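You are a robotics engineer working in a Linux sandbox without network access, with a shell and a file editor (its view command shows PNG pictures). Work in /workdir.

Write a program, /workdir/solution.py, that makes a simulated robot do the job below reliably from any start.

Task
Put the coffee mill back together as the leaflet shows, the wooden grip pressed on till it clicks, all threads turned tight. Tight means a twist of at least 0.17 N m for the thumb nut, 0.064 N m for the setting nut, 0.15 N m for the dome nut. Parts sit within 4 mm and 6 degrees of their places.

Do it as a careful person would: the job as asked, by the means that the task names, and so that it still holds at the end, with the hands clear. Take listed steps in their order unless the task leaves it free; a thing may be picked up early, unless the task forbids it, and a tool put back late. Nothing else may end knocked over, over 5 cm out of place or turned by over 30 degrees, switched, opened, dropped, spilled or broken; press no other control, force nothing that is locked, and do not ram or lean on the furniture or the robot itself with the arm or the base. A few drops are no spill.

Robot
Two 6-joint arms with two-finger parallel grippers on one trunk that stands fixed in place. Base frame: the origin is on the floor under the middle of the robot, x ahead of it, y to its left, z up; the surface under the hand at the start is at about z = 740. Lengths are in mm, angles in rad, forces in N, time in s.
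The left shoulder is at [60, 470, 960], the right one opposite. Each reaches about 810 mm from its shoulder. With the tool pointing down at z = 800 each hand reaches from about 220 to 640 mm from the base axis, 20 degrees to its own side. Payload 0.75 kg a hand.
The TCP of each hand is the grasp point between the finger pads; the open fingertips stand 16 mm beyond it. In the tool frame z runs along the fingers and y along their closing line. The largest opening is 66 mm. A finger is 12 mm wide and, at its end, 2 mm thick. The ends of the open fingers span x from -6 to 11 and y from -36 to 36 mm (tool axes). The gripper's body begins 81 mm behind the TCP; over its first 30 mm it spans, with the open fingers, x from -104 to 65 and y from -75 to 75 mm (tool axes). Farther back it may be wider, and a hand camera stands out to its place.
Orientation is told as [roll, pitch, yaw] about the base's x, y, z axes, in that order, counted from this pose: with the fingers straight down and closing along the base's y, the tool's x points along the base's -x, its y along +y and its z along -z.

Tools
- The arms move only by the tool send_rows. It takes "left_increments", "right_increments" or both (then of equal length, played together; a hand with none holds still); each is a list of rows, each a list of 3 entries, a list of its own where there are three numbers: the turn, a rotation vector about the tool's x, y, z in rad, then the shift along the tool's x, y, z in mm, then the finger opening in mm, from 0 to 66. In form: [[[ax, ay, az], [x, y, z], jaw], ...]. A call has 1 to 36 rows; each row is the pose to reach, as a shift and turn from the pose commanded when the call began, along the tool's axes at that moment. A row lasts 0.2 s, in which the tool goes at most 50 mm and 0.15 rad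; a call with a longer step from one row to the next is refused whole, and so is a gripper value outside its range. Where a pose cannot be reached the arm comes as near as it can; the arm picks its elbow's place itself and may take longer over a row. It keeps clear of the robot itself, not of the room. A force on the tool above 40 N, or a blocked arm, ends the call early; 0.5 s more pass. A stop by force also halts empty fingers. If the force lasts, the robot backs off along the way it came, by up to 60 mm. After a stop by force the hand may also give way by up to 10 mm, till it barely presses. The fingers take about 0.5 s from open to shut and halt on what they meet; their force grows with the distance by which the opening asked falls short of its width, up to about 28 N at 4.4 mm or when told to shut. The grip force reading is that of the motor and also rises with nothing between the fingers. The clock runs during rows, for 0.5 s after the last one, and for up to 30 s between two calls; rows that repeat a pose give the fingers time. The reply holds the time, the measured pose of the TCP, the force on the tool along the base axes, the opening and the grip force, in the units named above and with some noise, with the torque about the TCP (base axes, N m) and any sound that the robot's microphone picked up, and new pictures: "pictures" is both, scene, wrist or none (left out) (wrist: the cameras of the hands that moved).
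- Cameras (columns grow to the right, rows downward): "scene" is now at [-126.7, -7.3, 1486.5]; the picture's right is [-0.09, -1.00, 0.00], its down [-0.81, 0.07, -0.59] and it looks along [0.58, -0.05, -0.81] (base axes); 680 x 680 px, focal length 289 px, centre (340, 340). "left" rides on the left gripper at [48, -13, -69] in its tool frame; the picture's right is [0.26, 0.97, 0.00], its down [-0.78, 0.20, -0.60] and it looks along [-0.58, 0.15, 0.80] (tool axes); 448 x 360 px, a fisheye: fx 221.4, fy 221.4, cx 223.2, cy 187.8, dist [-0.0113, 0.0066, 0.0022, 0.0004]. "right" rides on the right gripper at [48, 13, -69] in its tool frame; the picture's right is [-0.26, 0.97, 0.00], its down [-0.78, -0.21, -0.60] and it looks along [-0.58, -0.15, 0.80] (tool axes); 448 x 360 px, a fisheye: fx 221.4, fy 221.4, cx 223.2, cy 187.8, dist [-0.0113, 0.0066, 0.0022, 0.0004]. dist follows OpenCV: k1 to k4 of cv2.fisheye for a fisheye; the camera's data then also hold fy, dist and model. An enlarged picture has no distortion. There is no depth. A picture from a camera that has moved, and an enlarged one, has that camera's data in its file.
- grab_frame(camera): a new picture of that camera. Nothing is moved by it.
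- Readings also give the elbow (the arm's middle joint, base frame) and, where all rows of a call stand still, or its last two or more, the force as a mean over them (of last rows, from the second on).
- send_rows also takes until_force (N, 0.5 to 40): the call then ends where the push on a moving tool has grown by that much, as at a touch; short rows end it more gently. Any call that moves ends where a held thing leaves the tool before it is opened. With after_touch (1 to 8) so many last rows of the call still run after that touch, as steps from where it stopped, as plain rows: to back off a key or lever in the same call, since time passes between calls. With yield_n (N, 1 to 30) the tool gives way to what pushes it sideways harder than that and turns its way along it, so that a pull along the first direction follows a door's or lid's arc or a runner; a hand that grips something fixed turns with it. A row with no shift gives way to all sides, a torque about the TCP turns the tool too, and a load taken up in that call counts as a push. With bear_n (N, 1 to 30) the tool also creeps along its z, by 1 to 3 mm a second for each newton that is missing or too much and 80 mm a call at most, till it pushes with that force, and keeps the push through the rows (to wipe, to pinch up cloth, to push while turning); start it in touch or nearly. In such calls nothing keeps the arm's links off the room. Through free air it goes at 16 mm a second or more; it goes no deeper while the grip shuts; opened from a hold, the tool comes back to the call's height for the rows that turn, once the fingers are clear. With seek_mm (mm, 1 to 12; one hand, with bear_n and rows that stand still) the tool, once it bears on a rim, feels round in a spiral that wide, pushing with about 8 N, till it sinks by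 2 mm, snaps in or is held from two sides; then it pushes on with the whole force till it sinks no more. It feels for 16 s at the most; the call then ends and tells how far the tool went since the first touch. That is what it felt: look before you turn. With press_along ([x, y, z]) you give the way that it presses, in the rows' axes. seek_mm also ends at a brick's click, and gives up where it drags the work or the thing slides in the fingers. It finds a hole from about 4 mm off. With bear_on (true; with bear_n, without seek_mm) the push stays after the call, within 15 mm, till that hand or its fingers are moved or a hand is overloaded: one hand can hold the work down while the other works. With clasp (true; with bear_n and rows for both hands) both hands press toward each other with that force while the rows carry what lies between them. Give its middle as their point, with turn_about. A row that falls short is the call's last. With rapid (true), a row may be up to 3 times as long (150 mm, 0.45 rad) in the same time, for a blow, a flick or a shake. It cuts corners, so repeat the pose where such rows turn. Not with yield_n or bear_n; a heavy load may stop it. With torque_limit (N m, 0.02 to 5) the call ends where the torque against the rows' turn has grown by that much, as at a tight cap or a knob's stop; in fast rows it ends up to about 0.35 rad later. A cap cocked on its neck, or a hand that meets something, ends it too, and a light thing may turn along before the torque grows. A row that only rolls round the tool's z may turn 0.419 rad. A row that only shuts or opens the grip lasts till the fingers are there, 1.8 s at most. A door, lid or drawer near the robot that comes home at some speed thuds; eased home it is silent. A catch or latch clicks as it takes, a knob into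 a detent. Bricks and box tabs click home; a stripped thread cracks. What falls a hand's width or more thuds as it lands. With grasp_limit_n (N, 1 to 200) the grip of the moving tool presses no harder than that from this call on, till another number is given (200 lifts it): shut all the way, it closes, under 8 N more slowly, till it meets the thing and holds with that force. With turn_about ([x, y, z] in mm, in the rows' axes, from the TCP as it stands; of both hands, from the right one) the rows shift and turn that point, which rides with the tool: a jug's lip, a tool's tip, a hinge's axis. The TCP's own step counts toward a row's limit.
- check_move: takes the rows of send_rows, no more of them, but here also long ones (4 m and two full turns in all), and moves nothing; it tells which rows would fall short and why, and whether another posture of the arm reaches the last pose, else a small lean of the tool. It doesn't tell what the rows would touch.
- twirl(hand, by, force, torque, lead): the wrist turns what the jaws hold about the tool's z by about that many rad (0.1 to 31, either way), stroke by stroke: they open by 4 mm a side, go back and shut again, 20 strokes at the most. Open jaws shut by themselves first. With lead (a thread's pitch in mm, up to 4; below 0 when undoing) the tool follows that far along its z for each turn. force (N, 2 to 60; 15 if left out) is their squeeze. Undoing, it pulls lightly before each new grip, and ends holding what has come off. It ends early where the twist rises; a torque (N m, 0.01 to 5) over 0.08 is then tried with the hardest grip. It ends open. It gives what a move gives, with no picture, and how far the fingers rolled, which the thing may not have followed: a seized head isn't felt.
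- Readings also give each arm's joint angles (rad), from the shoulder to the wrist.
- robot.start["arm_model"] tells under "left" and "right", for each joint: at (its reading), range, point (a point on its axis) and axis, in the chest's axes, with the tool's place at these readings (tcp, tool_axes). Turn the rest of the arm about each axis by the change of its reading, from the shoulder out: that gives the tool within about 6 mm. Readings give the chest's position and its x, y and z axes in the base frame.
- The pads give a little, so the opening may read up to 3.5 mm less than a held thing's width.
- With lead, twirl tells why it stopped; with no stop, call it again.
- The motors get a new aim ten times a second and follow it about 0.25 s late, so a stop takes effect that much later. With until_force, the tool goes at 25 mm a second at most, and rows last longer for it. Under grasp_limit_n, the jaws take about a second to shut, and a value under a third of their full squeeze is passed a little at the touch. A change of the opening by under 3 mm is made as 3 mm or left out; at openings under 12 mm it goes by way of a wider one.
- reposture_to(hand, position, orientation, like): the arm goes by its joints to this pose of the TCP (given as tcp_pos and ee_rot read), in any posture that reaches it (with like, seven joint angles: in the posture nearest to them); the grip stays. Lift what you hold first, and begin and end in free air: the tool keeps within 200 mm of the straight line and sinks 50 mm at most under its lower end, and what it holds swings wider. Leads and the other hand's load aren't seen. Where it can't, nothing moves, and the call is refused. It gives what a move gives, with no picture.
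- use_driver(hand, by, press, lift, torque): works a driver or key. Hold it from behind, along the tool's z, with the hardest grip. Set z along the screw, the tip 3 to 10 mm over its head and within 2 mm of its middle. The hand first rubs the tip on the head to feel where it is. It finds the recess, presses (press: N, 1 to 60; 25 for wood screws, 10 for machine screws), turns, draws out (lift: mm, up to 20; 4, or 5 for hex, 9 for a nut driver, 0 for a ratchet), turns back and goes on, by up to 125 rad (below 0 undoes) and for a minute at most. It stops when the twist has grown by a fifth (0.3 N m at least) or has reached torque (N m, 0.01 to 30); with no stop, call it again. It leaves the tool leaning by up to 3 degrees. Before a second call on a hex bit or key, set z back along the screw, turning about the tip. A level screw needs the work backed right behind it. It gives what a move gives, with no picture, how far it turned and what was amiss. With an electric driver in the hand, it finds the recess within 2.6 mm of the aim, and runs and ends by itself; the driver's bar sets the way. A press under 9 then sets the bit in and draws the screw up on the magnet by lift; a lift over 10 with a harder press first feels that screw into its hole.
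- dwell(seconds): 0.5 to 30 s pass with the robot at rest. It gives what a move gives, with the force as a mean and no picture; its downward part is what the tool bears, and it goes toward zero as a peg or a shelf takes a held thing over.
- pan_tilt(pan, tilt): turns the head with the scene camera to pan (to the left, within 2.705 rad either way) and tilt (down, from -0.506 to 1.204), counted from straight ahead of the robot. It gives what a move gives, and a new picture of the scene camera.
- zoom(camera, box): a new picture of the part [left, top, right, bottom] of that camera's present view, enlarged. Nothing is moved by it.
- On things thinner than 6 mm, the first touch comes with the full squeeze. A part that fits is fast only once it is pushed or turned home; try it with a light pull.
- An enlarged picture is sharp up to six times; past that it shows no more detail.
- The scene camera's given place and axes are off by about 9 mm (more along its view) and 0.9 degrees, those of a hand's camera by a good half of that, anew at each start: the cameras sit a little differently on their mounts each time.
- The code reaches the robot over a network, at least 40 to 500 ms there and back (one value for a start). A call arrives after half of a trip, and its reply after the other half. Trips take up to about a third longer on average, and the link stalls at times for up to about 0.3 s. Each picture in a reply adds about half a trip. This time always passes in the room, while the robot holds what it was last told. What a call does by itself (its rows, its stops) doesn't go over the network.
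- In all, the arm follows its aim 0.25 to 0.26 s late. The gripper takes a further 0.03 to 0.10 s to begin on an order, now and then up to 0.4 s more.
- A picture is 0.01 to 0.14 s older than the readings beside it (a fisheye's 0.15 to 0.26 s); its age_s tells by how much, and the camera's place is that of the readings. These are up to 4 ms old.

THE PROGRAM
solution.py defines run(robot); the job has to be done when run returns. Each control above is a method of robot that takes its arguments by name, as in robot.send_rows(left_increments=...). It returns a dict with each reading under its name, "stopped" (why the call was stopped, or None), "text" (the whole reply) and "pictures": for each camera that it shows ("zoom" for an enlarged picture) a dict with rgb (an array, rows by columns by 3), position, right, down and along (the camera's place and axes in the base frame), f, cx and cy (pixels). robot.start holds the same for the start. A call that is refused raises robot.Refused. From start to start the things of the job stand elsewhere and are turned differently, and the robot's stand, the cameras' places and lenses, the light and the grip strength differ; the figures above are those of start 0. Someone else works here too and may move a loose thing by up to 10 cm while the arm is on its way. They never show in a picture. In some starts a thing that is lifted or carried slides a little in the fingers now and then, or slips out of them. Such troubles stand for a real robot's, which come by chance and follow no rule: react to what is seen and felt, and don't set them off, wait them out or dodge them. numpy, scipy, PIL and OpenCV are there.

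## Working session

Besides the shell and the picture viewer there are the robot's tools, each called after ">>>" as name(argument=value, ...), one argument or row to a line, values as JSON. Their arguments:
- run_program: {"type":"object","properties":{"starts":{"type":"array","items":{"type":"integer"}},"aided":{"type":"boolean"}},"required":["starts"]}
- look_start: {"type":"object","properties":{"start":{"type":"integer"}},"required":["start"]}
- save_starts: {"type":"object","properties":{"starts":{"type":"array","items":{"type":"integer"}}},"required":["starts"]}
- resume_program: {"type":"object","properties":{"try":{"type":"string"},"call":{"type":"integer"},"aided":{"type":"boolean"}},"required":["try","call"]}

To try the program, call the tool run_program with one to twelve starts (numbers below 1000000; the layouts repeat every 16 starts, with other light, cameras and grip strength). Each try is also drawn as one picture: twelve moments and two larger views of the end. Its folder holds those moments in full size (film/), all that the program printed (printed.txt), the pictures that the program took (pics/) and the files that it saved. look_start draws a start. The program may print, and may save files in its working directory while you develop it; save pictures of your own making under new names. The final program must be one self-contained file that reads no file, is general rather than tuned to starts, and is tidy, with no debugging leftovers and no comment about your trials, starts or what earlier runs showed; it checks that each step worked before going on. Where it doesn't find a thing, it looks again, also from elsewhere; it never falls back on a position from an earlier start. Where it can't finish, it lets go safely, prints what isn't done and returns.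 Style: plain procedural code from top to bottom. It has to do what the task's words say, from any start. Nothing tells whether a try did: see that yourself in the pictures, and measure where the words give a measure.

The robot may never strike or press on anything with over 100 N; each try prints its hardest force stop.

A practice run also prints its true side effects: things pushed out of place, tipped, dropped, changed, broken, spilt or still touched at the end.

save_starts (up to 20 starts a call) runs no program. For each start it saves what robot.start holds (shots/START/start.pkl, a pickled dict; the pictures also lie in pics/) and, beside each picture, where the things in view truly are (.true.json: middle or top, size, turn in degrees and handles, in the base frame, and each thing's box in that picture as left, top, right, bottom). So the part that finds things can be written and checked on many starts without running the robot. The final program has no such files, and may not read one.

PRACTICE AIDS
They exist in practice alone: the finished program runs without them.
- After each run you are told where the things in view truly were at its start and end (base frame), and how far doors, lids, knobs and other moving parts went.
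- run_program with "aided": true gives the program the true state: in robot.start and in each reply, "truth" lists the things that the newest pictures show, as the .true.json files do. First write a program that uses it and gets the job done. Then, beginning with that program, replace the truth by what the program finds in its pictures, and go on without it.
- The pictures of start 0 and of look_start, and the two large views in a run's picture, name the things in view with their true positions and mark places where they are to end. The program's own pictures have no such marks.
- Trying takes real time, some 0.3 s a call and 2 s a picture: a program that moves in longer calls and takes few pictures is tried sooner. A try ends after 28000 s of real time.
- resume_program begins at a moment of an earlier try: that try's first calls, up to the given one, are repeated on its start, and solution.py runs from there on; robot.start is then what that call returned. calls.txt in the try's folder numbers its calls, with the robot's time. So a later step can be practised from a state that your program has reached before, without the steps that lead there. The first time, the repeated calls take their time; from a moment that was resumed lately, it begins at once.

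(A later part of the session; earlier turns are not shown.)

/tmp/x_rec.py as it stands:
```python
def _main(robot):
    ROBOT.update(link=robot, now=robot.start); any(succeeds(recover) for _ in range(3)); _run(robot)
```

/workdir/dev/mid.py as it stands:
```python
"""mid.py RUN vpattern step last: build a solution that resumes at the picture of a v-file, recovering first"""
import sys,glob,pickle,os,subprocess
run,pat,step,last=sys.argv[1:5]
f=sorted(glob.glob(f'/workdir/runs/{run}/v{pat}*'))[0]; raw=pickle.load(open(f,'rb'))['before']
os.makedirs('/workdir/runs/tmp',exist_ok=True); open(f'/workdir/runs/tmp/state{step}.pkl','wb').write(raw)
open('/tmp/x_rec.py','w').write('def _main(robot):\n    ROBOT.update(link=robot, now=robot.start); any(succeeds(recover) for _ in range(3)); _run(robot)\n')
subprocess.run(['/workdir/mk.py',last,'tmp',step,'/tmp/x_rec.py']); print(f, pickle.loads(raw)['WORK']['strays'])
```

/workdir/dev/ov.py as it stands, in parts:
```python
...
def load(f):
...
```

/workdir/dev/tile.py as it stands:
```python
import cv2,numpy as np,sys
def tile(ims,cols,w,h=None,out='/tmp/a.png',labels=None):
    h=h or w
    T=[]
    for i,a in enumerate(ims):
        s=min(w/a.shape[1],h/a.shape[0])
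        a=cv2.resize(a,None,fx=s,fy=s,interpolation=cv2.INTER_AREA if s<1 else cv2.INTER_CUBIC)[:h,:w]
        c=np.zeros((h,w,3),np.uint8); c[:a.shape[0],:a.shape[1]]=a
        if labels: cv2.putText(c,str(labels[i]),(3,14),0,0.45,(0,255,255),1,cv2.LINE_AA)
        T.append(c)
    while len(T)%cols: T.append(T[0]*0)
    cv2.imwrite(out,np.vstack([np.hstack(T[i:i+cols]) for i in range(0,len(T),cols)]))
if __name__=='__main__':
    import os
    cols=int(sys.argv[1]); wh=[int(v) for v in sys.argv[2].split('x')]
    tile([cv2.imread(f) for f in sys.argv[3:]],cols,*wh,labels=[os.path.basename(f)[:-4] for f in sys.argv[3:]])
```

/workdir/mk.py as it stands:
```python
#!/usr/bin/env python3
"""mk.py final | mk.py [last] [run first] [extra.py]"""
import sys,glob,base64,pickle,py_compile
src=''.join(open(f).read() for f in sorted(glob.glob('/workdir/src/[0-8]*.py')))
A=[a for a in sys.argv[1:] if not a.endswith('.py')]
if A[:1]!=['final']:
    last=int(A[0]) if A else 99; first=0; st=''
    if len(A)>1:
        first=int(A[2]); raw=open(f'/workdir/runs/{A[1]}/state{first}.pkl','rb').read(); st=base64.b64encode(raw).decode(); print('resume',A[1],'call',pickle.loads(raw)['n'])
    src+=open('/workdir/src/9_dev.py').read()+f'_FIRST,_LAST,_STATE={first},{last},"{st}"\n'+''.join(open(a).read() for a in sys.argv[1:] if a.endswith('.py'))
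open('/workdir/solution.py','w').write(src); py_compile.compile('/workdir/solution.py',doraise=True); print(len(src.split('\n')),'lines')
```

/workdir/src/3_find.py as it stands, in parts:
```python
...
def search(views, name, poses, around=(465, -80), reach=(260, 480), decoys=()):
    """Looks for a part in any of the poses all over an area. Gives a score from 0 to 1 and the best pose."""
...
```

```bash
cd /workdir && grep -v "^     " runs/061_start23/log.txt | cut -c1-200; python3 dev/mid.py 058_start52 0119 2 2
```

```text
[116 182s] SEARCH 3 2 0.76 case [318.6 -21.6 740. ] y-25 ERR[4.6 1.4 0.1] dy0.4 t0.0/0
[120 199s] EXAMINE True case [320.1 -21.6 742.7] y-25 ERR[6.1 1.4 2.8] dy0.1 t0.0/0 | 0:234+244 0:246+219 0:220+244 0:244+213
[120 176s] ======== step 1 case cpu 6
[122 206s] locate right True 0.71/416 moved [-2.7  1.3 -0.1] case [317.4 -20.2 742.6] y-25 ERR[3.4 2.8 2.6] dy0.2 t0.0/0
[130 215s] glide True -1.2 at0 [-0.3 -0.2  0.5] end [-0.3 -0.2  0.5  1.3]
[131 216s] take right case [298.1 -66.4 829.7] az-25/t0 miss [ 0.2 -0.3 -0.2 -0.1 -0.1 -0.2] w 13.7
[147 244s] glide False 1 
[147 244s] let_go [313.5   8.7 841.7] az92/t2 w 5.2
[151 249s] locate right True 0.64/415 moved [-1.9 -8.1  2.7] case [263.4   0.5 742.7] y92 ERR[3.4 0.5 2.7] dy0.3 t0.0/0
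resume tmp call 119
2286 lines
/workdir/runs/058_start52/v0119_sea0_board.pkl {'board'}
```

>>> resume_program(
  try="058_start52",
  call=119,
  aided=true,
)

```text
start 52: the program ran to its end; ended at 452 s after 148 calls; force stops 0; side effects: none; picture: runs/062_start52/film.png
truly, at the start (base frame, mm): mill case middle [645.0, -56.0, 812.0], turned -79.0 degrees; grounds tray middle [451.0, 58.0, 757.0], turned -60.0 degrees; top board middle [705.0, 136.0, 754.0], turned -94.0 degrees; burr ring middle [482.0, -67.0, 752.0], turned -74.0 degrees; burr spindle middle [568.0, -271.0, 797.0], turned -84.0 degrees; red hopper middle [657.0, -211.0, 756.0], turned -65.0 degrees; iron bridge middle [448.0, -215.0, 753.0], turned -123.0 degrees; white spacer middle [502.0, 156.0, 746.0], turned -85.0 degrees; mill crank middle [402.0, -185.0, 761.0], turned -123.0 degrees; brass collar middle [465.0, -308.0, 744.0], turned -78.0 degrees; thumb nut middle [545.0, 232.0, 746.0], turned -67.0 degrees; thumb nut middle [446.0, 259.0, 746.0], turned -91.0 degrees; setting nut middle [595.0, 153.0, 745.0], turned -96.0 degrees; dome nut middle [627.0, -378.0, 749.0], turned -73.0 degrees; wooden grip middle [695.0, -347.0, 759.0], turned -81.0 degrees; bridge rest middle [425.0, -201.0, 745.0], turned -123.0 degrees
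truly, at the end (base frame, mm): mill case middle [261.0, -1.0, 812.0], turned 1.0 degrees; grounds tray middle [451.0, 58.0, 757.0], turned -60.0 degrees; top board middle [262.0, 0.0, 829.0], turned 1.0 degrees; burr ring middle [482.0, -67.0, 752.0], turned -74.0 degrees; burr spindle middle [568.0, -271.0, 797.0], turned -84.0 degrees; red hopper middle [657.0, -211.0, 756.0], turned -65.0 degrees; iron bridge middle [448.0, -215.0, 753.0], turned -123.0 degrees; white spacer middle [502.0, 156.0, 746.0], turned -85.0 degrees; mill crank middle [402.0, -185.0, 761.0], turned -123.0 degrees; brass collar middle [465.0, -308.0, 744.0], turned -78.0 degrees; thumb nut middle [545.0, 232.0, 746.0], turned -67.0 degrees; thumb nut middle [446.0, 259.0, 746.0], turned -91.0 degrees; setting nut middle [595.0, 153.0, 745.0], turned -96.0 degrees; dome nut middle [627.0, -378.0, 749.0], turned -73.0 degrees; wooden grip middle [695.0, -347.0, 759.0], turned -81.0 degrees; bridge rest middle [425.0, -201.0, 745.0], turned -123.0 degrees
Setback: the fingers did not close on the board as they should.
The mill is together.
calls 267 cpu 27 MB 251
```

```bash
cd /workdir && grep -v "^     " runs/062_start52/log.txt | cut -c1-200
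```

```text
[128 220s] SEARCH 3 2 0.96 board [708.6 102.4 750. ] y11 ERR[-1.4  5.4 -0.3] dy0.7 t0.0/0
[131 228s] locate left True 0.69/134 moved [ 1.2  9.5 -2.8] rest [704.8 151.4 737. ] y0.3 t0.0
[134 236s] locate left True 0.82/173 moved [-6.9 -2.   1.3] rest [697.9 149.4 738.2] y0.9 t0.0
[134 236s] EXAMINE True board [709.  101.2 751.1] y11 ERR[-1.   4.2  0.8] dy0.6 t0.0/0 | 0:196+216 0:218+189 0:218+189 0:191+214
[134 213s] ======== step 2 top board cpu 7
[134 213s] put_aside board
[136 248s] locate left True 0.91/126 moved [-0.5  1.3  0.5] board [708.4 102.5 751.6] y10 ERR[-1.6  5.5  1.3] dy0.4 t0.0/0
[147 262s] glide True -1.2 at0 [ 0.1 -0.3  1.8] end [-1.2 -0.8 -2.4  1.6]
[151 269s] MISHAP the fingers did not close on the board as they should
[151 269s] take left board [704.7 145.7 814.4] az-8/t56 miss [-34.4   1.2 -25.5  -0.2   0.1   0.3] w 58.5
[161 283s] SEARCH 3 2 0.70 board [704.9 132.2 750. ] y77 ERR[-1.1  7.2 -0.3] dy-84.4 t0.0/5
[164 291s] locate left False 0.33/19 moved [-7.8  2.8  1.9] rest [690.1 152.2 740.2] y5.0 t0.0
[168 299s] locate left False 0.00/0 moved [ 11.4 -12.    2. ] rest [709.3 137.4 740.2] y-2.1 t0.0
[169 299s] EXAMINE True board [704.7 130.2 751.8] y71 ERR[-1.2  5.5  1.5] dy-89.5 t5.1/5 | 5:215+170 5:170+207 0:55+-67 0:-19+-37
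[169 299s] EXAMINE True rest [678.6 144.4 743.5] y74.0 t0.0 | 0:24+37 6:-0+37 0:-0+-0 27:-40+-47
[169 299s] ======== step 2 top board cpu 19
[169 299s] put_aside board
[171 313s] locate left True 0.89/126 moved [ 0.   0.7 -0.7] board [704.8 130.9 751.1] y72 ERR[-1.1  6.2  0.8] dy-89.2 t5.5/5
[180 326s] glide True -1.2 at0 [-0.5  0.3  0.8] end [-0.5  0.3  0.8  2.5]
[181 327s] take left board [686.2  96.8 776.1] az-18/t49 miss [ 0.   0.8 -0.8  0.1 -0.2  0.1] w 40.0
[183 330s] load 0.88/123 [-0.6  0.3 -0.2  0.5  0.4  0.5] board [702.2 134.4 784.7] y71 ERR[-1.7  5.7  1.4] dy-89.8 t5.4/5
[193 350s] glide False 1 
[193 350s] let_go [361.8 212.6 762.2] az91/t51 w 40.0
[200 370s] EXAMINE True board [318.4 220.2 740.8] y91 ERR[-0.6  2.2  0.5] dy0.8 t0.0/0 | 0:197+207 0:197+207 0:175+166 0:175+165
[202 378s] mill [ 1.2  0.7  1.   0.4 -0.1  0.4] cas 0.73/454
[202 378s]    . case [263.8   2.1 741.5] y92 ERR[1.9 2.3 1.5] dy0.4 t0.6/0
[203 378s] mill [-0.1 -0.4 -0.4 -0.1  0.1 -0.2] cas 0.66/778
[203 378s]    . case [263.8   1.6 741.1] y92 ERR[1.9 2.  1.1] dy0.2 t0.5/0
[205 383s] locate left True 0.96/148 moved [ 1.1 -0.6  0.7] board [319.5 219.6 741.5] y91 ERR[0.5 1.6 1.2] dy0.9 t0.0/0
[214 394s] glide True -1.2 at0 [-1.7  1.1  1.2] end [-1.8  1.3 -1.4  1.3]
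[216 396s] take left board [361.3 217.7 757.5] az-89/t0 miss [-0.6  0.5  1.5 -0.  -0.1 -0.2] w 40.0
[219 403s] load 0.87/120 [ 0.4 -0.3 -1.4  0.2  0.5  0.3] board [264.5   1.9 914.6] y92 ERR[1.5 0.9 0.3] dy0.0 t0.7/0
[236 421s] glide True 4 at0 [-0.9  1.3  0.1] end [-0.2 -0.2 -4.6  0.5]
[263 446s] glide True 56.0 at0 [ -0.2   0.4 -31.3] end [ -0.   -0.2 -57.4   1.1]
[263 446s] let_go [305.5  -0.5 843.1] az-88/t1 w 40.0
[267 452s] mill [-0.4  0.2 -0.6 -0.1 -0.  -0.5] cas 0.86/85 boa 0.82/240
[267 452s]    . case [263.4   1.8 740.5] y92 ERR[2.5 2.3 0.5] dy0.7 t0.4/0
[267 452s]    . board [263.8   1.4 825.5] y92 ERR[1.9 1.4 0.2] dy0.7 t0.5/0
```

```bash
cd /workdir && python3 - <<'EOF'
import pickle,glob,re
C=pickle.load(open('runs/062_start52/calls.pkl','rb'))
for n,c,r in C:
    if 146<=n<=151: print(n,c,r['left_tcp_pos'],r['left_width'],r['left_force'])
for run in sorted(glob.glob('runs/05[3789]*')+glob.glob('runs/050*')+glob.glob('runs/048*')):
    try: L=open(run+'/log.txt').read(); C=pickle.load(open(run+'/calls.pkl','rb'))
    except Exception: continue
    for m in re.finditer(r'\[(\d+) \d+s\] take (\w+) case (\[.*?\] \S+).* w ([\d.]+)',L):
        n=int(m[1]); e=re.search(r'\[(\d+) \d+s\] (let_go|MISHAP)',L[m.end():]); 
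        print(run[5:],m[3],e[2],[r[m[2]+'_width'] for k,c,r in C if n<=k<=int(e[1]) and m[2]+'_width' in r][:9])
EOF
```

```text
146 send_rows [713.0, 158.7, 770.0] 58.0 [-0.3, 0.6, 2.2]
147 send_rows [711.8, 158.3, 765.9] 58.0 [-1.7, 2.1, 1.6]
148 send_rows [713.4, 159.5, 767.2] 58.0 [-2.4, 2.2, 2.9]
149 send_rows [713.0, 156.9, 768.7] 0.0 [-1.4, 1.2, 1.6]
150 send_rows [714.7, 157.4, 770.8] 58.5 [0.0, -0.3, 0.8]
151 send_rows [710.7, 159.5, 810.7] 58.5 [-0.7, 0.8, 0.1]
048_start18 [596.8 -96.2 830.4] az-5/t36 let_go [13.7, 13.7, 13.7, 13.7, 13.7, 13.7, 13.7, 13.7, 13.7]
048_start19 [588.8 -59.6 834. ] az79/t49 let_go [7.8, 7.8, 7.8, 7.8, 8.1, 8.1, 8.1, 7.8, 7.8]
048_start22 [ 652.  -107.3  831.6] az-2/t50 MISHAP [13.7, 5.2, 5.5, 5.5, 5.2, 5.2, 3.0]
048_start22 [312.5 -16.2 826.1] az-1/t1 let_go [13.7, 13.7, 13.7, 13.7, 13.7, 13.7, 13.7, 13.7, 13.7]
048_start24 [568.6 -99.  828.1] az-6/t24 let_go [13.6, 13.6, 13.6, 13.6, 13.6, 13.6, 13.6, 13.6, 13.6]
048_start26 [ 613.6 -106.9  832. ] az-6/t43 let_go [13.6, 13.6, 13.6, 13.6, 13.6, 13.6, 13.6, 13.6, 13.6]
048_start27 [561.  -65.9 832.7] az-90/t-35 MISHAP [7.7, 7.7, 8.4, 0.0, 0.0]
048_start27 [510.7 -37.8 832. ] az-94/t-24 MISHAP [7.7, 7.7, 8.2, 9.8, 0.0, 0.0]
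048_start27 [411.8 -38.4 822.4] az-73/t-0 let_go [7.7, 7.7, 7.7, 7.7, 7.7, 7.7, 7.7, 7.7, 7.7]
048_start28 [ 648.5 -108.3  831.1] az11/t43 let_go [13.8, 13.8, 13.8, 13.8, 13.8, 13.8, 13.8, 13.8, 13.8]
048_start30 [642.9 -88.7 831.1] az4/t50 let_go [13.6, 13.9, 13.6, 13.6, 13.9, 13.9, 13.9, 13.9, 13.9]
050_start22 [ 652.2 -107.5  831.4] az-2/t50 let_go [13.7, 13.7, 13.7, 13.7, 13.7, 13.7, 13.7, 13.7, 13.7]
050_start24 [566.8 -98.3 832.5] az-6/t23 let_go [13.6, 13.6, 13.6, 13.6, 13.6, 13.6, 13.6, 13.6, 13.6]
050_start30 [645.1 -85.5 830.3] az5/t51 let_go [13.6, 13.6, 13.6, 13.6, 13.9, 13.9, 13.9, 13.9, 13.9]
050_start33 [583.2 -49.2 827.8] az83/t43 MISHAP [7.7, 7.7, 7.7, 7.7, 7.7, 7.7, 0.0, 0.0]
050_start33 [313.5  10.4 828. ] az98/t-0 let_go [13.8, 13.8, 13.8, 13.8, 13.8, 13.8, 13.8, 13.8, 13.8]
050_start34 [ 603.5 -101.5  829.8] az-5/t43 let_go [13.8, 13.8, 13.8, 13.8, 14.0, 14.0, 14.0, 14.0, 13.8]
050_start35 [588.3 -63.7 832.1] az78/t51 let_go [7.7, 7.7, 7.7, 7.7, 7.7, 7.7, 7.7, 7.7, 7.7]
050_start36 [ 650.8 -102.7  830.9] az12/t43 let_go [13.7, 13.7, 13.7, 13.7, 13.7, 13.7, 13.7, 13.7, 13.7]
050_start37 [ 630.2 -111.4  830.9] az7/t35 let_go [13.7, 13.8, 13.8, 13.8, 13.8, 13.8, 13.7, 13.7, 13.7]
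053_start22 [ 650.8 -106.8  831. ] az-3/t50 let_go [13.7, 13.7, 13.7, 13.7, 13.7, 13.7, 13.7, 13.7, 13.7]
053_start30 [645.4 -86.7 832.6] az5/t50 let_go [13.6, 13.9, 13.6, 13.6, 13.9, 13.9, 13.9, 13.9, 13.9]
053_start34 [ 604.6 -102.1  830.9] az-6/t43 let_go [13.8, 13.8, 13.8, 13.8, 13.8, 13.8, 13.8, 13.8, 13.8]
053_start37 [ 629.7 -112.8  830.8] az7/t35 let_go [13.7, 13.8, 13.8, 13.8, 13.8, 13.8, 13.8, 13.8, 13.8]
053_start39 [ 640.9 -107.2  829.9] az-3/t43 let_go [13.7, 13.7, 13.7, 13.7, 13.7, 13.7, 13.7, 13.7, 13.7]
053_start41 [638.7 -95.7 831.1] az-5/t50 let_go [13.7, 13.7, 13.7, 13.7, 13.7, 13.7, 13.7, 13.7, 13.7]
053_start42 [615.8 -97.5 832. ] az-5/t43 let_go [13.7, 13.7, 13.7, 13.7, 13.7, 13.7, 13.7, 13.7, 13.7]
053_start43 [558.7 -70.1 829.4] az90/t36 let_go [7.8, 7.8, 7.8, 7.8, 7.8, 7.8, 7.8, 7.8, 7.8]
053_start44 [653.  -95.1 828.7] az12/t43 let_go [13.8, 13.8, 13.8, 13.8, 13.8, 13.8, 13.8, 13.8, 13.8]
053_start45 [516.5 -38.6 825.4] az78/t24 let_go [7.8, 7.8, 7.8, 7.8, 7.8, 7.8, 7.8, 7.8, 7.8]
053_start47 [ 620.7 -102.9  831.7] az8/t35 let_go [13.7, 13.7, 13.7, 13.7, 13.7, 13.7, 13.7, 13.7, 13.7]
053_start48 [588.2 -94.5 830.7] az-1/t35 let_go [13.8, 13.8, 13.8, 13.8, 13.8, 13.8, 13.8, 13.8, 13.8]
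057_start22 [ 652.8 -106.9  832.5] az-2/t50 let_go [13.7, 13.7, 13.7, 13.7, 5.5, 5.5, 5.5, 5.5, 5.2]
057_start43 [560.  -70.5 830.4] az90/t36 let_go [7.8, 7.8, 7.8, 7.8, 7.8, 7.8, 7.8, 7.8, 7.8]
057_start49 [581.9 -61.3 827.5] az81/t44 let_go [7.7, 7.7, 7.7, 7.7, 7.8, 7.8, 7.8, 7.8, 7.8]
057_start50 [604.1 -95.  831.8] az-5/t43 let_go [13.9, 13.9, 13.9, 13.9, 14.4, 14.4, 13.7, 13.7, 13.7]
057_start51 [588.3 -61.4 831.8] az78/t51 let_go [7.6, 8.0, 8.0, 8.0, 8.0, 8.0, 8.0, 8.0, 8.0]
057_start52 [ 649.  -100.6  829.8] az11/t42 let_go [13.7, 13.7, 13.7, 13.7, 13.7, 13.7, 13.7, 13.7, 13.7]
057_start53 [ 627.8 -114.5  829.4] az7/t34 let_go [13.7, 13.7, 13.7, 13.7, 13.7, 13.7, 13.7, 13.7, 13.7]
057_start56 [ 565.1 -109.8  831.6] az-7/t24 let_go [13.8, 13.8, 13.8, 13.8, 13.8, 13.8, 13.8, 13.8, 13.8]
057_start58 [ 615.6 -107.9  830.6] az-6/t43 let_go [13.8, 13.8, 13.8, 13.8, 13.8, 13.8, 13.8, 13.8, 13.8]
057_start60 [ 650.1 -103.2  829.7] az11/t43 let_go [13.8, 13.8, 13.8, 13.8, 13.8, 13.8, 13.8, 13.8, 13.8]
057_start62 [646.5 -85.  828.1] az5/t51 let_go [13.9, 13.8, 13.7, 13.7, 13.8, 13.8, 13.8, 13.8, 13.8]
057_start7 [ 640.8 -112.7  830.1] az-4/t43 let_go [13.7, 13.7, 13.7, 13.7, 13.7, 13.7, 13.7, 13.7, 13.7]
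058_start16 [589.2 -92.9 829.1] az-1/t35 let_go [13.9, 13.9, 13.9, 13.9, 13.9, 13.9, 13.9, 13.9, 13.9]
058_start17 [582.4 -60.4 832.3] az82/t43 let_go [7.6, 8.0, 8.0, 8.0, 8.0, 8.0, 8.0, 8.0, 8.0]
058_start20 [ 649.3 -102.4  832. ] az11/t43 let_go [13.8, 13.8, 13.8, 13.8, 13.8, 13.8, 13.8, 13.8, 13.8]
058_start21 [ 627.3 -122.8  830.9] az6/t35 let_go [13.8, 13.8, 13.8, 13.8, 13.8, 13.8, 13.8, 13.8, 13.8]
058_start23 [ 639.4 -110.5  831.2] az-4/t42 MISHAP [13.7, 13.7, 13.7, 13.7, 0.0, 0.0]
058_start25 [ 636.4 -101.   829.4] az-6/t57 let_go [13.6, 13.6, 13.6, 13.6, 13.6, 13.6, 13.6, 13.6, 13.6]
058_start43 [559.2 -72.4 831.4] az90/t35 let_go [7.8, 7.8, 7.8, 7.8, 7.8, 7.8, 7.8, 7.8, 7.8]
058_start49 [585.5 -59.7 833. ] az82/t43 let_go [7.7, 7.8, 7.8, 7.8, 7.8, 7.8, 7.8, 7.8, 7.7]
058_start50 [602.5 -95.7 832.7] az-5/t43 let_go [13.9, 13.9, 13.9, 13.9, 13.9, 13.9, 13.9, 13.9, 13.9]
058_start52 [ 650.4 -100.3  831.9] az12/t43 let_go [13.7, 13.7, 13.7, 13.7, 13.7, 13.7, 13.7, 13.7, 13.7]
058_start60 [ 647.1 -103.9  830.4] az10/t43 let_go [13.6, 13.8, 13.8, 13.8, 13.8, 13.8, 13.8, 13.8, 13.8]
058_start7 [ 641.9 -110.5  831.7] az-3/t44 let_go [13.7, 13.7, 13.7, 13.7, 13.7, 13.7, 13.7, 13.7, 13.7]
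059_start23 [ 640.4 -111.3  830.6] az-4/t43 let_go [13.7, 13.7, 13.7, 13.7, 13.7, 13.7, 13.7, 13.7, 13.7]
059_start52 [ 648.8 -101.9  831.3] az11/t43 let_go [13.7, 13.7, 13.7, 13.7, 13.7, 13.7, 13.7, 13.7, 13.7]
```

```bash
cd /workdir && awk '/step 23/{f=1} f' runs/058_start21/log.txt | grep -v "^     [xyF]" | cut -c1-190 | head -90
```

```text
[1879 2395s] ======== step 23 wooden grip cpu 64
[1883 2409s] mill [-3.4  0.5  2.3  0.5  0.2 -0.1] cas 0.77/21 boa 0.94/301 tra 0.00/0 rin 0.85/73 spi 0.00/0 hop 0.95/239 bri 0.90/76 thu 0.89/52 thu 0.93/83 spa 0.29/2 set 0.91/73 cra 0.85/
[1883 2409s]    . case [263.2  14.5 742.8] y89 ERR[-1.  -3.9  2.9] dy-0.6 t0.8/0
[1883 2409s]    . spindle [264.4  14.1 812.8] y31 ERR[-1.9 -5.3  2.3] dy-0.0 t0.8/0
[1883 2409s]    . dome [266.   14.9 918. ] y20 ERR[-0.9 -4.2  2.6] dy-0.6 t0.7/0
[1883 2409s]    . crank [265.9  15.5 896.6] y33 ERR[-1.5 -4.4  2.6] dy-0.6 t1.2/0
[1885 2415s] locate right True 0.87/131 moved [ 0.8  0.4 -0.2] grip [ 585.4 -348.6  739.8] y0 ERR[-3.6 -8.6 -0.7] dy-0.0 t0.0/0
[1893 2423s] glide True -1.2 at0 [-1.2 -0.4 -0.7] end [-1.2 -0.4 -0.7  1. ]
[1896 2426s] take right grip [ 588.1 -347.9  771.9] az15/t0 miss [-0.8 -0.1  2.9  0.  -0.4 -0.1] w 26.2
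[1897 2428s] vantage [18. 18.  0.] [328.6 -32.7 982. ] az63/t1
[1899 2434s] load 0.70/141 [ 1.8 -0.6 -0.9 -0.9 -1.9  0.6] grip [328.9 -34.1 948.7] y48 ERR[ 2.7 -5.2 -1.8] dy-0.0 t3.6/9
[1900 2434s] mill [ 3.5 -2.2 -3.2 -0.4 -0.5  0. ] cas 0.33/4 boa 0.61/127 tra 0.00/0 rin 0.81/72 spi 0.60/15 hop 0.89/108 bri 0.76/44 thu 0.79/23 thu 0.00/0 spa 0.00/0 set 0.66/30 cra 0.83/2
[1900 2434s]    . case [266.7  12.3 739.6] y89 ERR[ 2.  -5.6 -0.3] dy-0.6 t0.2/0
[1900 2434s]    . spindle [267.2  13.  809.6] y31 ERR[ 2.3 -5.1 -0.9] dy-0.0 t2.3/0
[1900 2434s]    . dome [266.7  12.6 915.1] y21 ERR[-0.3 -6.4 -0.3] dy-0.5 t0.2/0
[1900 2434s]    . crank [269.1  15.3 892.1] y33 ERR[ 0.7 -5.3 -2. ] dy-1.1 t5.6/0
[1918 2451s] glide False 4 
     z [10.5  8.7  8.1  6.5  3.9  2.7  1.8  1.6  0.2  0.  -0.  -0.1 -0.3 -0.5] 
[1920 2455s] vantage [ 9. 18.  0.] [318.9 -33.5 976.3] az64/t3
[1922 2457s] load 0.68/125 [  0.3   0.2  -1.4   4.2 -19.6   1. ] grip [320.7 -36.1 943.2] y49 ERR[ 2.3 -5.5 -1.4] dy0.0 t6.0/7
[1923 2457s] mill [-0.  -0.4  0.2 -0.1 -0.  -0. ] cas 0.25/3 boa 0.75/120 tra 0.00/0 rin 0.70/56 spi 0.75/15 hop 0.90/95 bri 0.66/30 thu 0.00/0 thu 0.00/0 spa 0.00/0 set 0.17/7 cra 0.76/223 
[1923 2457s]    . case [266.7  11.9 739.8] y89 ERR[ 1.9 -5.9 -0.1] dy-0.7 t0.2/0
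[1923 2457s]    . spindle [267.   12.4 809.9] y31 ERR[ 0.6 -4.9 -0.7] dy-0.0 t0.9/2
[1923 2457s]    . dome [267.1  12.2 915.3] y20 ERR[-0.9 -3.7 -0. ] dy-2.5 t0.2/2
[1923 2457s]    . crank [268.5  11.9 894.2] y35 ERR[ 1.  -4.9  0.6] dy-0.6 t5.1/2
[1938 2472s] glide False 4 
     z [ 8.7  6.2  5.1  2.6  2.1  0.5 -1.  -1.3 -1.3 -1.5 -1.5 -1.7 -1.9] 
[1940 2476s] vantage [27.  9.  0.] [347.5 -38.9 976.8] az63/t-6
[1942 2477s] load 0.67/124 [ -0.8   0.8   0.1   0.6 -11.7   0.6] grip [343.7 -40.9 947. ] y48 ERR[ 2.  -4.9 -1.5] dy0.0 t4.2/13
[1943 2477s] mill [ 0.6  0.1  0.5 -0.2 -0.2 -0.2] cas 0.00/0 boa 0.61/121 tra 0.00/0 rin 0.77/73 spi 0.50/5 hop 0.90/106 bri 0.62/29 thu 0.00/0 thu 0.00/0 spa 0.00/0 set 0.27/21 cra 0.87/160
[1943 2477s]    . case [267.2  12.  740.3] y89 ERR[ 2.3 -5.6  0.4] dy-0.9 t0.3/0
[1943 2477s]    . spindle [267.3  12.6 810.3] y31 ERR[ 1.4 -4.8 -0.2] dy-0.0 t0.7/3
[1943 2477s]    . dome [267.3  13.  915.8] y20 ERR[-0.7 -2.9  0.4] dy-3.7 t0.3/3
[1943 2477s]    . crank [269.3  13.1 892.8] y36 ERR[ 1.3 -5.2 -1.4] dy-1.2 t2.7/3
[1961 2496s] glide False 4 
     z [ 9.2  8.2  6.4  4.5  4.   2.4  0.9  0.5  0.4  0.   0.  -0.1 -0.7 -1. ] 
[1963 2499s] vantage [18. 18.  0.] [336.1 -32.9 975.2] az63/t-2
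[1965 2501s] load 0.71/128 [ 0.9 -0.3 -0.6  1.4 -3.1  0.6] grip [336.8 -34.8 941.7] y48 ERR[ 3.1 -5.4 -1.9] dy0.0 t5.5/10
[1966 2501s] mill [-0.3 -0.7  0.4 -0.  -0.1 -0.1] cas 0.44/4 boa 0.70/121 tra 0.00/0 rin 0.75/60 spi 0.53/12 hop 0.89/100 bri 0.80/36 thu 0.62/11 thu 0.00/0 spa 0.00/0 set 0.23/17 cra 0.84/2
[1966 2501s]    . case [266.9  11.4 740.7] y89 ERR[ 1.8 -6.2  0.7] dy-1.0 t0.4/0
[1966 2501s]    . spindle [267.   12.1 810.7] y31 ERR[-0.1 -4.7  0.2] dy0.0 t1.2/3
[1966 2501s]    . dome [266.9  12.3 916.2] y20 ERR[-2.1 -3.6  0.8] dy-4.9 t0.4/3
[1966 2501s]    . crank [269.8  12.6 892.2] y37 ERR[ 1.1 -5.5 -2.1] dy-1.1 t4.9/3
[1982 2516s] glide False 4 
     z [9.4 7.4 6.5 5.3 4.4 3.5 2.5 1.5 1.2 1.1 1.1 1.  0.7 0.3] 
[1984 2519s] vantage [18. 18.  0.] [336.4 -32.8 973.7] az63/t-2
[1986 2520s] load 0.74/116 [-0.2  0.  -0.6 -0.6 -7.3  0.7] grip [336.7 -33.7 941.2] y49 ERR[ 2.8 -4.9 -1.4] dy-0.0 t7.1/10
[1987 2520s] mill [ 0.4 -0.   0.3 -0.1  0.1  0.1] cas 0.14/2 boa 0.71/119 tra 0.00/0 rin 0.77/59 spi 0.53/10 hop 0.88/98 bri 0.82/28 thu 0.50/5 thu 0.00/0 spa 0.00/0 set 0.10/5 cra 0.85/208 
[1987 2520s]    . case [267.3  11.3 740.9] y89 ERR[ 2.4 -6.1  1. ] dy-0.8 t0.5/0
[1987 2520s]    . spindle [267.1  12.4 810.9] y31 ERR[ 1.3 -4.2  0.4] dy0.0 t1.4/4
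[1987 2520s]    . dome [267.2  12.8 916.4] y20 ERR[-1.8 -2.1  1. ] dy-5.8 t0.5/4
[1987 2520s]    . crank [270.3  12.8 892.9] y38 ERR[ 1.3 -5.1 -2.5] dy-1.1 t6.3/4
[2001 2535s] glide False 4 
     z [10.4  9.   7.3  5.4  3.1  2.9  2.8  2.4  2.2  2.   2.   1.8] 
[2003 2538s] vantage [18. 18.  0.] [338.7 -32.7 971.5] az63/t-3
[2005 2540s] load 0.69/119 [-0.   0.2 -0.3  0.2 -1.2  0.1] grip [338.2 -33.4 939.2] y48 ERR[ 2.6 -4.8 -1.5] dy-0.0 t7.5/12
[2006 2540s] mill [ 0.5  2.1 -1.9  0.7 -0.4  0. ] cas 0.00/0 boa 0.81/114 tra 0.00/0 rin 0.68/57 spi 0.36/6 hop 0.88/98 bri 0.82/23 thu 0.00/0 thu 0.00/0 spa 0.00/0 set 0.14/2 cra 0.85/206 c
[2006 2540s]    . case [267.8  13.5 739. ] y89 ERR[ 2.4 -4.8 -0.9] dy-0.8 t0.4/0
[2006 2540s]    . spindle [267.3  13.7 809. ] y31 ERR[ 0.8 -3.6 -1.5] dy-0.0 t0.9/4
[2006 2540s]    . dome [266.7  12.7 914.5] y20 ERR[-2.3 -2.3 -0.8] dy-6.8 t0.4/4
[2006 2540s]    . crank [270.2  12.8 891.4] y39 ERR[ 0.6 -5.5 -2.2] dy-1.4 t4.2/4
[2023 2556s] glide False 4 
     z [11.9 10.1  9.1  7.1  6.2  4.2  3.7  2.8  2.7  2.5  2.2  2.   1.9  1.7] 
[2025 2559s] vantage [27.  9.  0.] [349.2 -39.4 971.1] az63/t-6
[2027 2561s] load 0.69/118 [ 0.2 -0.4 -0.2  0.2  0.   0.1] grip [347.6 -42.5 940.1] y48 ERR[ 2.4 -4.8 -1.4] dy-0.0 t4.1/13
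[2028 2561s] mill [-0.  -0.6  1.  -0.1  0.2 -0.2] cas 0.00/0 boa 0.73/112 tra 0.00/0 rin 0.76/63 spi 0.42/14 hop 0.88/101 bri 0.70/15 thu 0.00/0 thu 0.00/0 spa 0.00/0 set 0.00/3 cra 0.87/206
[2028 2561s]    . case [267.8  12.9 740. ] y89 ERR[ 2.5 -5.2  0.1] dy-1.0 t0.2/0
[2028 2561s]    . spindle [267.   13.2 810. ] y31 ERR[-0.  -3.9 -0.5] dy-0.0 t1.4/4
[2028 2561s]    . dome [267.2  12.6 915.5] y20 ERR[-2.8 -2.4  0.2] dy-8.0 t0.2/4
[2028 2561s]    . crank [270.3  12.5 892.4] y40 ERR[ 1.7 -5.2 -1.6] dy-1.0 t4.1/4
[2042 2575s] glide False 4 
     z [9.9 7.5 5.6 5.7 5.6 5.  4.7 3.7 2.1 2.  1.8 1.7] 
[2044 2578s] vantage [27.  9.  0.] [351.6 -38.1 971.1] az63/t-7
[2046 2580s] load 0.72/124 [-0.2  0.5 -0.   0.2 -0.3  0.2] grip [349.3 -40.8 940. ] y48 ERR[ 2.4 -5.2 -1.5] dy0.0 t4.1/14
[2047 2580s] mill [-0.2  0.1  0.4 -0.1  0.1 -0.1] cas 0.00/0 boa 0.66/114 tra 0.00/0 rin 0.77/60 spi 0.40/10 hop 0.89/100 bri 0.52/16 thu 0.00/0 thu 0.00/0 spa 0.00/0 set 0.17/1 cra 0.85/163
[2047 2580s]    . case [267.6  13.  740.4] y89 ERR[ 2.4 -5.   0.5] dy-1.1 t0.1/0
[2047 2580s]    . spindle [267.8  13.3 810.4] y31 ERR[ 2.7 -4.4 -0.1] dy-0.0 t1.0/4
[2047 2580s]    . dome [267.2  13.  915.9] y20 ERR[-2.8 -2.   0.6] dy-9.0 t0.1/4
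[2047 2580s]    . crank [270.   12.8 892.9] y41 ERR[ 0.8 -4.5 -1.3] dy-1.4 t4.0/4
[2060 2592s] glide False 4 
     z [8.9 7.7 7.1 5.1 3.3 2.  1.8 1.6 1.5 1.4 1.4 1.3] 
[2062 2596s] vantage [-45. -63.   0.] [ 281.2 -109.1  971.1] az63/t-8
[2064 2598s] load 0.75/120 [-0.3 -0.2  0.3  0.4 -0.3  0.3] grip [ 279.9 -110.3  938.1] y48 ERR[ 1.3 -4.5 -1.5] dy0.0 t4.1/16
[2065 2598s] mill [-0.2 -1.4 -1.2 -0.2 -0.2  0.8] cas 0.45/6 boa 0.72/27 tra 0.00/0 rin 0.00/0 spi 0.00/0 hop 0.00/0 bri 0.80/25 thu 0.92/55 thu 0.00/0 spa 0.00/0 set 0.00/0 cra 0.71/198 col
[2065 2598s]    . case [267.4  11.6 739.3] y90 ERR[ 1.9 -6.2 -0.7] dy-0.3 t0.4/0
[2065 2598s]    . spindle [267.   11.7 809.3] y31 ERR[ 0.6 -6.1 -1.2] dy-0.0 t0.4/4
[2065 2598s]    . dome [266.3  12.  914.8] y21 ERR[-3.7 -3.  -0.6] dy-8.3 t0.4/4
[2065 2598s]    . crank [269.7  12.3 893. ] y41 ERR[ 1.1 -5.6 -1. ] dy-0.7 t3.8/4
[2081 2615s] glide False 4 
     z [10.7  8.7  8.2  6.5  5.9  4.2  3.6  2.8  1.4  1.4  1.3  1.1  1.1  0.9] 
```

```bash
cd /workdir && python3 - <<'EOF'
import glob,re
for run in sorted(glob.glob('runs/058*'))+sorted(glob.glob('runs/057*')):
    L=open(run+'/log.txt').read(); S=re.split(r'======== step (\d+)',L); out={}
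    for k,b in zip(S[1::2],S[2::2]):
        n=len(re.findall(r'\] load ',b))-len(re.findall('put_aside',b)); f=len(re.findall(r'glide False (?!1 )',b))
        if n>1 or f: out[k]=out.get(k,'')+f'{n}/{f} '
    g=re.findall(r'load (\S+) \[.*?\] grip .*? ERR\[(.*?)\] dy\S+ t(\S+)',L); c=re.findall(r'\. crank .*? t(\S+)',L[L.find('step 23'):]) 
    print(run[5:],out,'| grip',[(a[0][:4],a[2]) for a in g][:2],c[1:3])
EOF
```

```text
058_start16 {'8': '1/4 '} | grip [('0.81', '0.2/1')] ['4.4/0']
058_start17 {'8': '1/4 ', '19': '2/1 '} | grip [('0.79', '0.9/1')] ['4.4/0']
058_start20 {'3': '2/0 ', '7': '2/1 ', '14': '1/1 '} | grip [('0.76', '2.2/1')] ['1.7/0']
058_start21 {'8': '1/4 ', '23': '10/10 '} | grip [('0.70', '3.6/9'), ('0.68', '6.0/7')] ['5.6/0', '5.1/2']
058_start23 {} | grip [] []
058_start25 {'3': '2/0 ', '8': '1/6 '} | grip [('0.72', '1.2/0')] ['6.2/0']
058_start43 {'3': '2/0 '} | grip [('0.81', '0.4/1')] ['5.0/0']
058_start49 {'3': '2/0 ', '8': '1/1 ', '10': '0/1 ', '13': '0/2 '} | grip [('0.78', '0.3/1')] ['3.7/0']
058_start50 {'2': '2/1 ', '3': '2/0 ', '8': '1/6 ', '9': '2/1 '} | grip [('0.73', '0.5/1')] ['8.2/0']
058_start52 {} | grip [] []
058_start60 {'3': '2/0 ', '8': '1/2 '} | grip [('0.69', '0.8/1')] ['3.7/0']
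058_start7 {'7': '4/3 ', '8': '1/1 '} | grip [('0.77', '3.0/1')] ['2.0/0']
057_start22 {'3': '2/0 ', '11': '2/1 '} | grip [('0.85', '6.4/5')] ['4.6/0']
057_start43 {'12': '0/1 ', '14': '6/21 '} | grip [] []
057_start49 {'8': '1/1 '} | grip [('0.78', '1.5/1')] ['5.0/0', '1.9/0']
057_start50 {'8': '1/1 '} | grip [('0.69', '6.4/7'), ('0.72', '74.6/77')] ['7.1/0', '0.8/0']
057_start51 {'3': '2/0 ', '23': '2/1 '} | grip [('0.82', '11.0/13'), ('0.77', '9.2/11')] ['9.9/0', '4.5/3']
057_start52 {'8': '1/1 ', '13': '0/1 '} | grip [('0.71', '3.3/1')] ['2.0/0']
057_start53 {'8': '1/2 ', '14': '1/1 '} | grip [('0.81', '1.2/1')] ['6.9/0']
057_start56 {'8': '1/2 ', '18': '2/1 '} | grip [('0.78', '0.6/1')] ['3.0/0']
057_start58 {'3': '3/0 ', '8': '1/4 ', '18': '2/1 '} | grip [('0.82', '1.8/1')] ['4.6/0']
057_start60 {'3': '2/0 ', '7': '2/1 '} | grip [] []
057_start62 {'8': '1/2 '} | grip [('0.73', '3.0/1')] ['1.9/0']
057_start7 {'7': '10/9 ', '8': '1/2 ', '14': '1/1 ', '17': '0/1 ', '22': '0/1 ', '23': '10/18 2/1 '} | grip [('0.70', '8.8/9'), ('0.80', '3.8/3')] ['7.5/0', '1.0/5']
```

```bash
cd /workdir && python3 - <<'EOF'
import glob,re,pickle
for run in sorted(glob.glob('runs/058*'))+sorted(glob.glob('runs/057*')):
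    C=pickle.load(open(run+'/calls.pkl','rb')); T=[r['truth'] for n,c,r in C if r.get('truth')][-1]
    print(run[5:],{t['name'].split()[-1]:t.get('tilt') for t in T if t.get('tilt')})
print([t for t in T if 'crank' in t['name']])
EOF
ls runs/058_start21/v19[02]*; cat dev/ov.py; python3 dev/ov.py 058_start21:1899_load* 058_start21:1900_mill* 
```

```text
058_start16 {}
058_start17 {}
058_start20 {}
058_start21 {'ring': 5, 'spindle': 4, 'crank': 4, 'collar': 4, 'nut': 4, 'grip': 4}
058_start23 {}
058_start25 {}
058_start43 {}
058_start49 {}
058_start50 {}
058_start52 {}
058_start60 {}
058_start7 {}
057_start22 {}
057_start43 {}
057_start49 {}
057_start50 {}
057_start51 {'ring': 1, 'spindle': 3, 'crank': 3, 'collar': 3, 'nut': 3, 'grip': 3}
057_start52 {}
057_start53 {}
057_start56 {}
057_start58 {}
057_start60 {}
057_start62 {}
057_start7 {'ring': 5, 'spindle': 7, 'crank': 7, 'collar': 7, 'nut': 7, 'grip': 7}
[{'name': 'mill crank', 'centre': [286.0, -14.0, 901.0], 'size': [97.0, 19.0, 22.0], 'yaw': -48.0, 'tilt': 7, 'foot_top_z': [884.0, 917.0]}]
runs/058_start21/v1900_mill.pkl
runs/058_start21/v1922_load_grip.pkl
runs/058_start21/v1923_mill.pkl
"""ov.py run_glob pattern... : overlays of the saved fits -> /tmp/a.png"""
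exec(open('/workdir/dev/lib.py').read())
import os
sys.path.insert(0,'/workdir/dev')
from tile import tile
MESH={**SHAPES,**{f'F{s}':FINGERS[s] for s in FINGERS},**{f'T{s}':FINGERTIPS[s] for s in FINGERS}}
PN={}
def load(f):
    d=pickle.load(open(f,'rb')); un=lambda L:[(MESH[k],o) for k,o in L]
    R=os.path.dirname(f)
    if R not in PN:
        N=[n for n,c,r in pickle.load(open(R+'/calls.pkl','rb')) if c in('zoom','grab_frame','pan_tilt')]
        PN[R]=dict(zip(N[::-1],sorted(glob.glob(R+'/pics/*.png'),key=lambda a:-int(os.path.basename(a).split('_')[0]))))
    png=PN[R][d['n']]
    pic=dict(rgb=cv2.imread(png)[:,:,::-1].copy(),f=d['f'],cx=d['centre'][0]+.5,cy=d['centre'][1]+.5,dist=d['dist'])
    return view_of(pic,piece(d['rig']),d['mount'],un(d['screens'])),[dict(t,shapes=un(t['shapes'])) for t in d['pieces']],d
def restore(d):
    S=pickle.loads(d['before']); THINGS.clear(); THINGS.update(S['THINGS']); BUILT[:]=S['BUILT']; WORK.update(S['WORK']); SCENE.update(S['SCENE']); ROBOT['now']=S['now']
    for h in ARMS: ARMS[h].update(S['ARMS'][h])
if __name__=='__main__':
    F=[f for a in sys.argv[1:] if ':' in a for f in sorted(glob.glob('/workdir/runs/%s/v*%s*.pkl'%tuple(a.split(':'))))]
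    ims=[]
    for f in F:
        v,P,d=load(f); ims.append(drawn(v,P) if 'raw' not in sys.argv else (255*(v['rgb'][:,:,::-1]/255.)**.7).astype('uint8'))
    print(ims[0].shape,len(F)); n=len(F); tile(ims,min(n,3) if n<7 else 4,448 if n<7 else 380,labels=[f.split('/')[-2][:3]+'/'+f.split('start')[1][:-4] for f in F])
(448, 448, 3) 2
```

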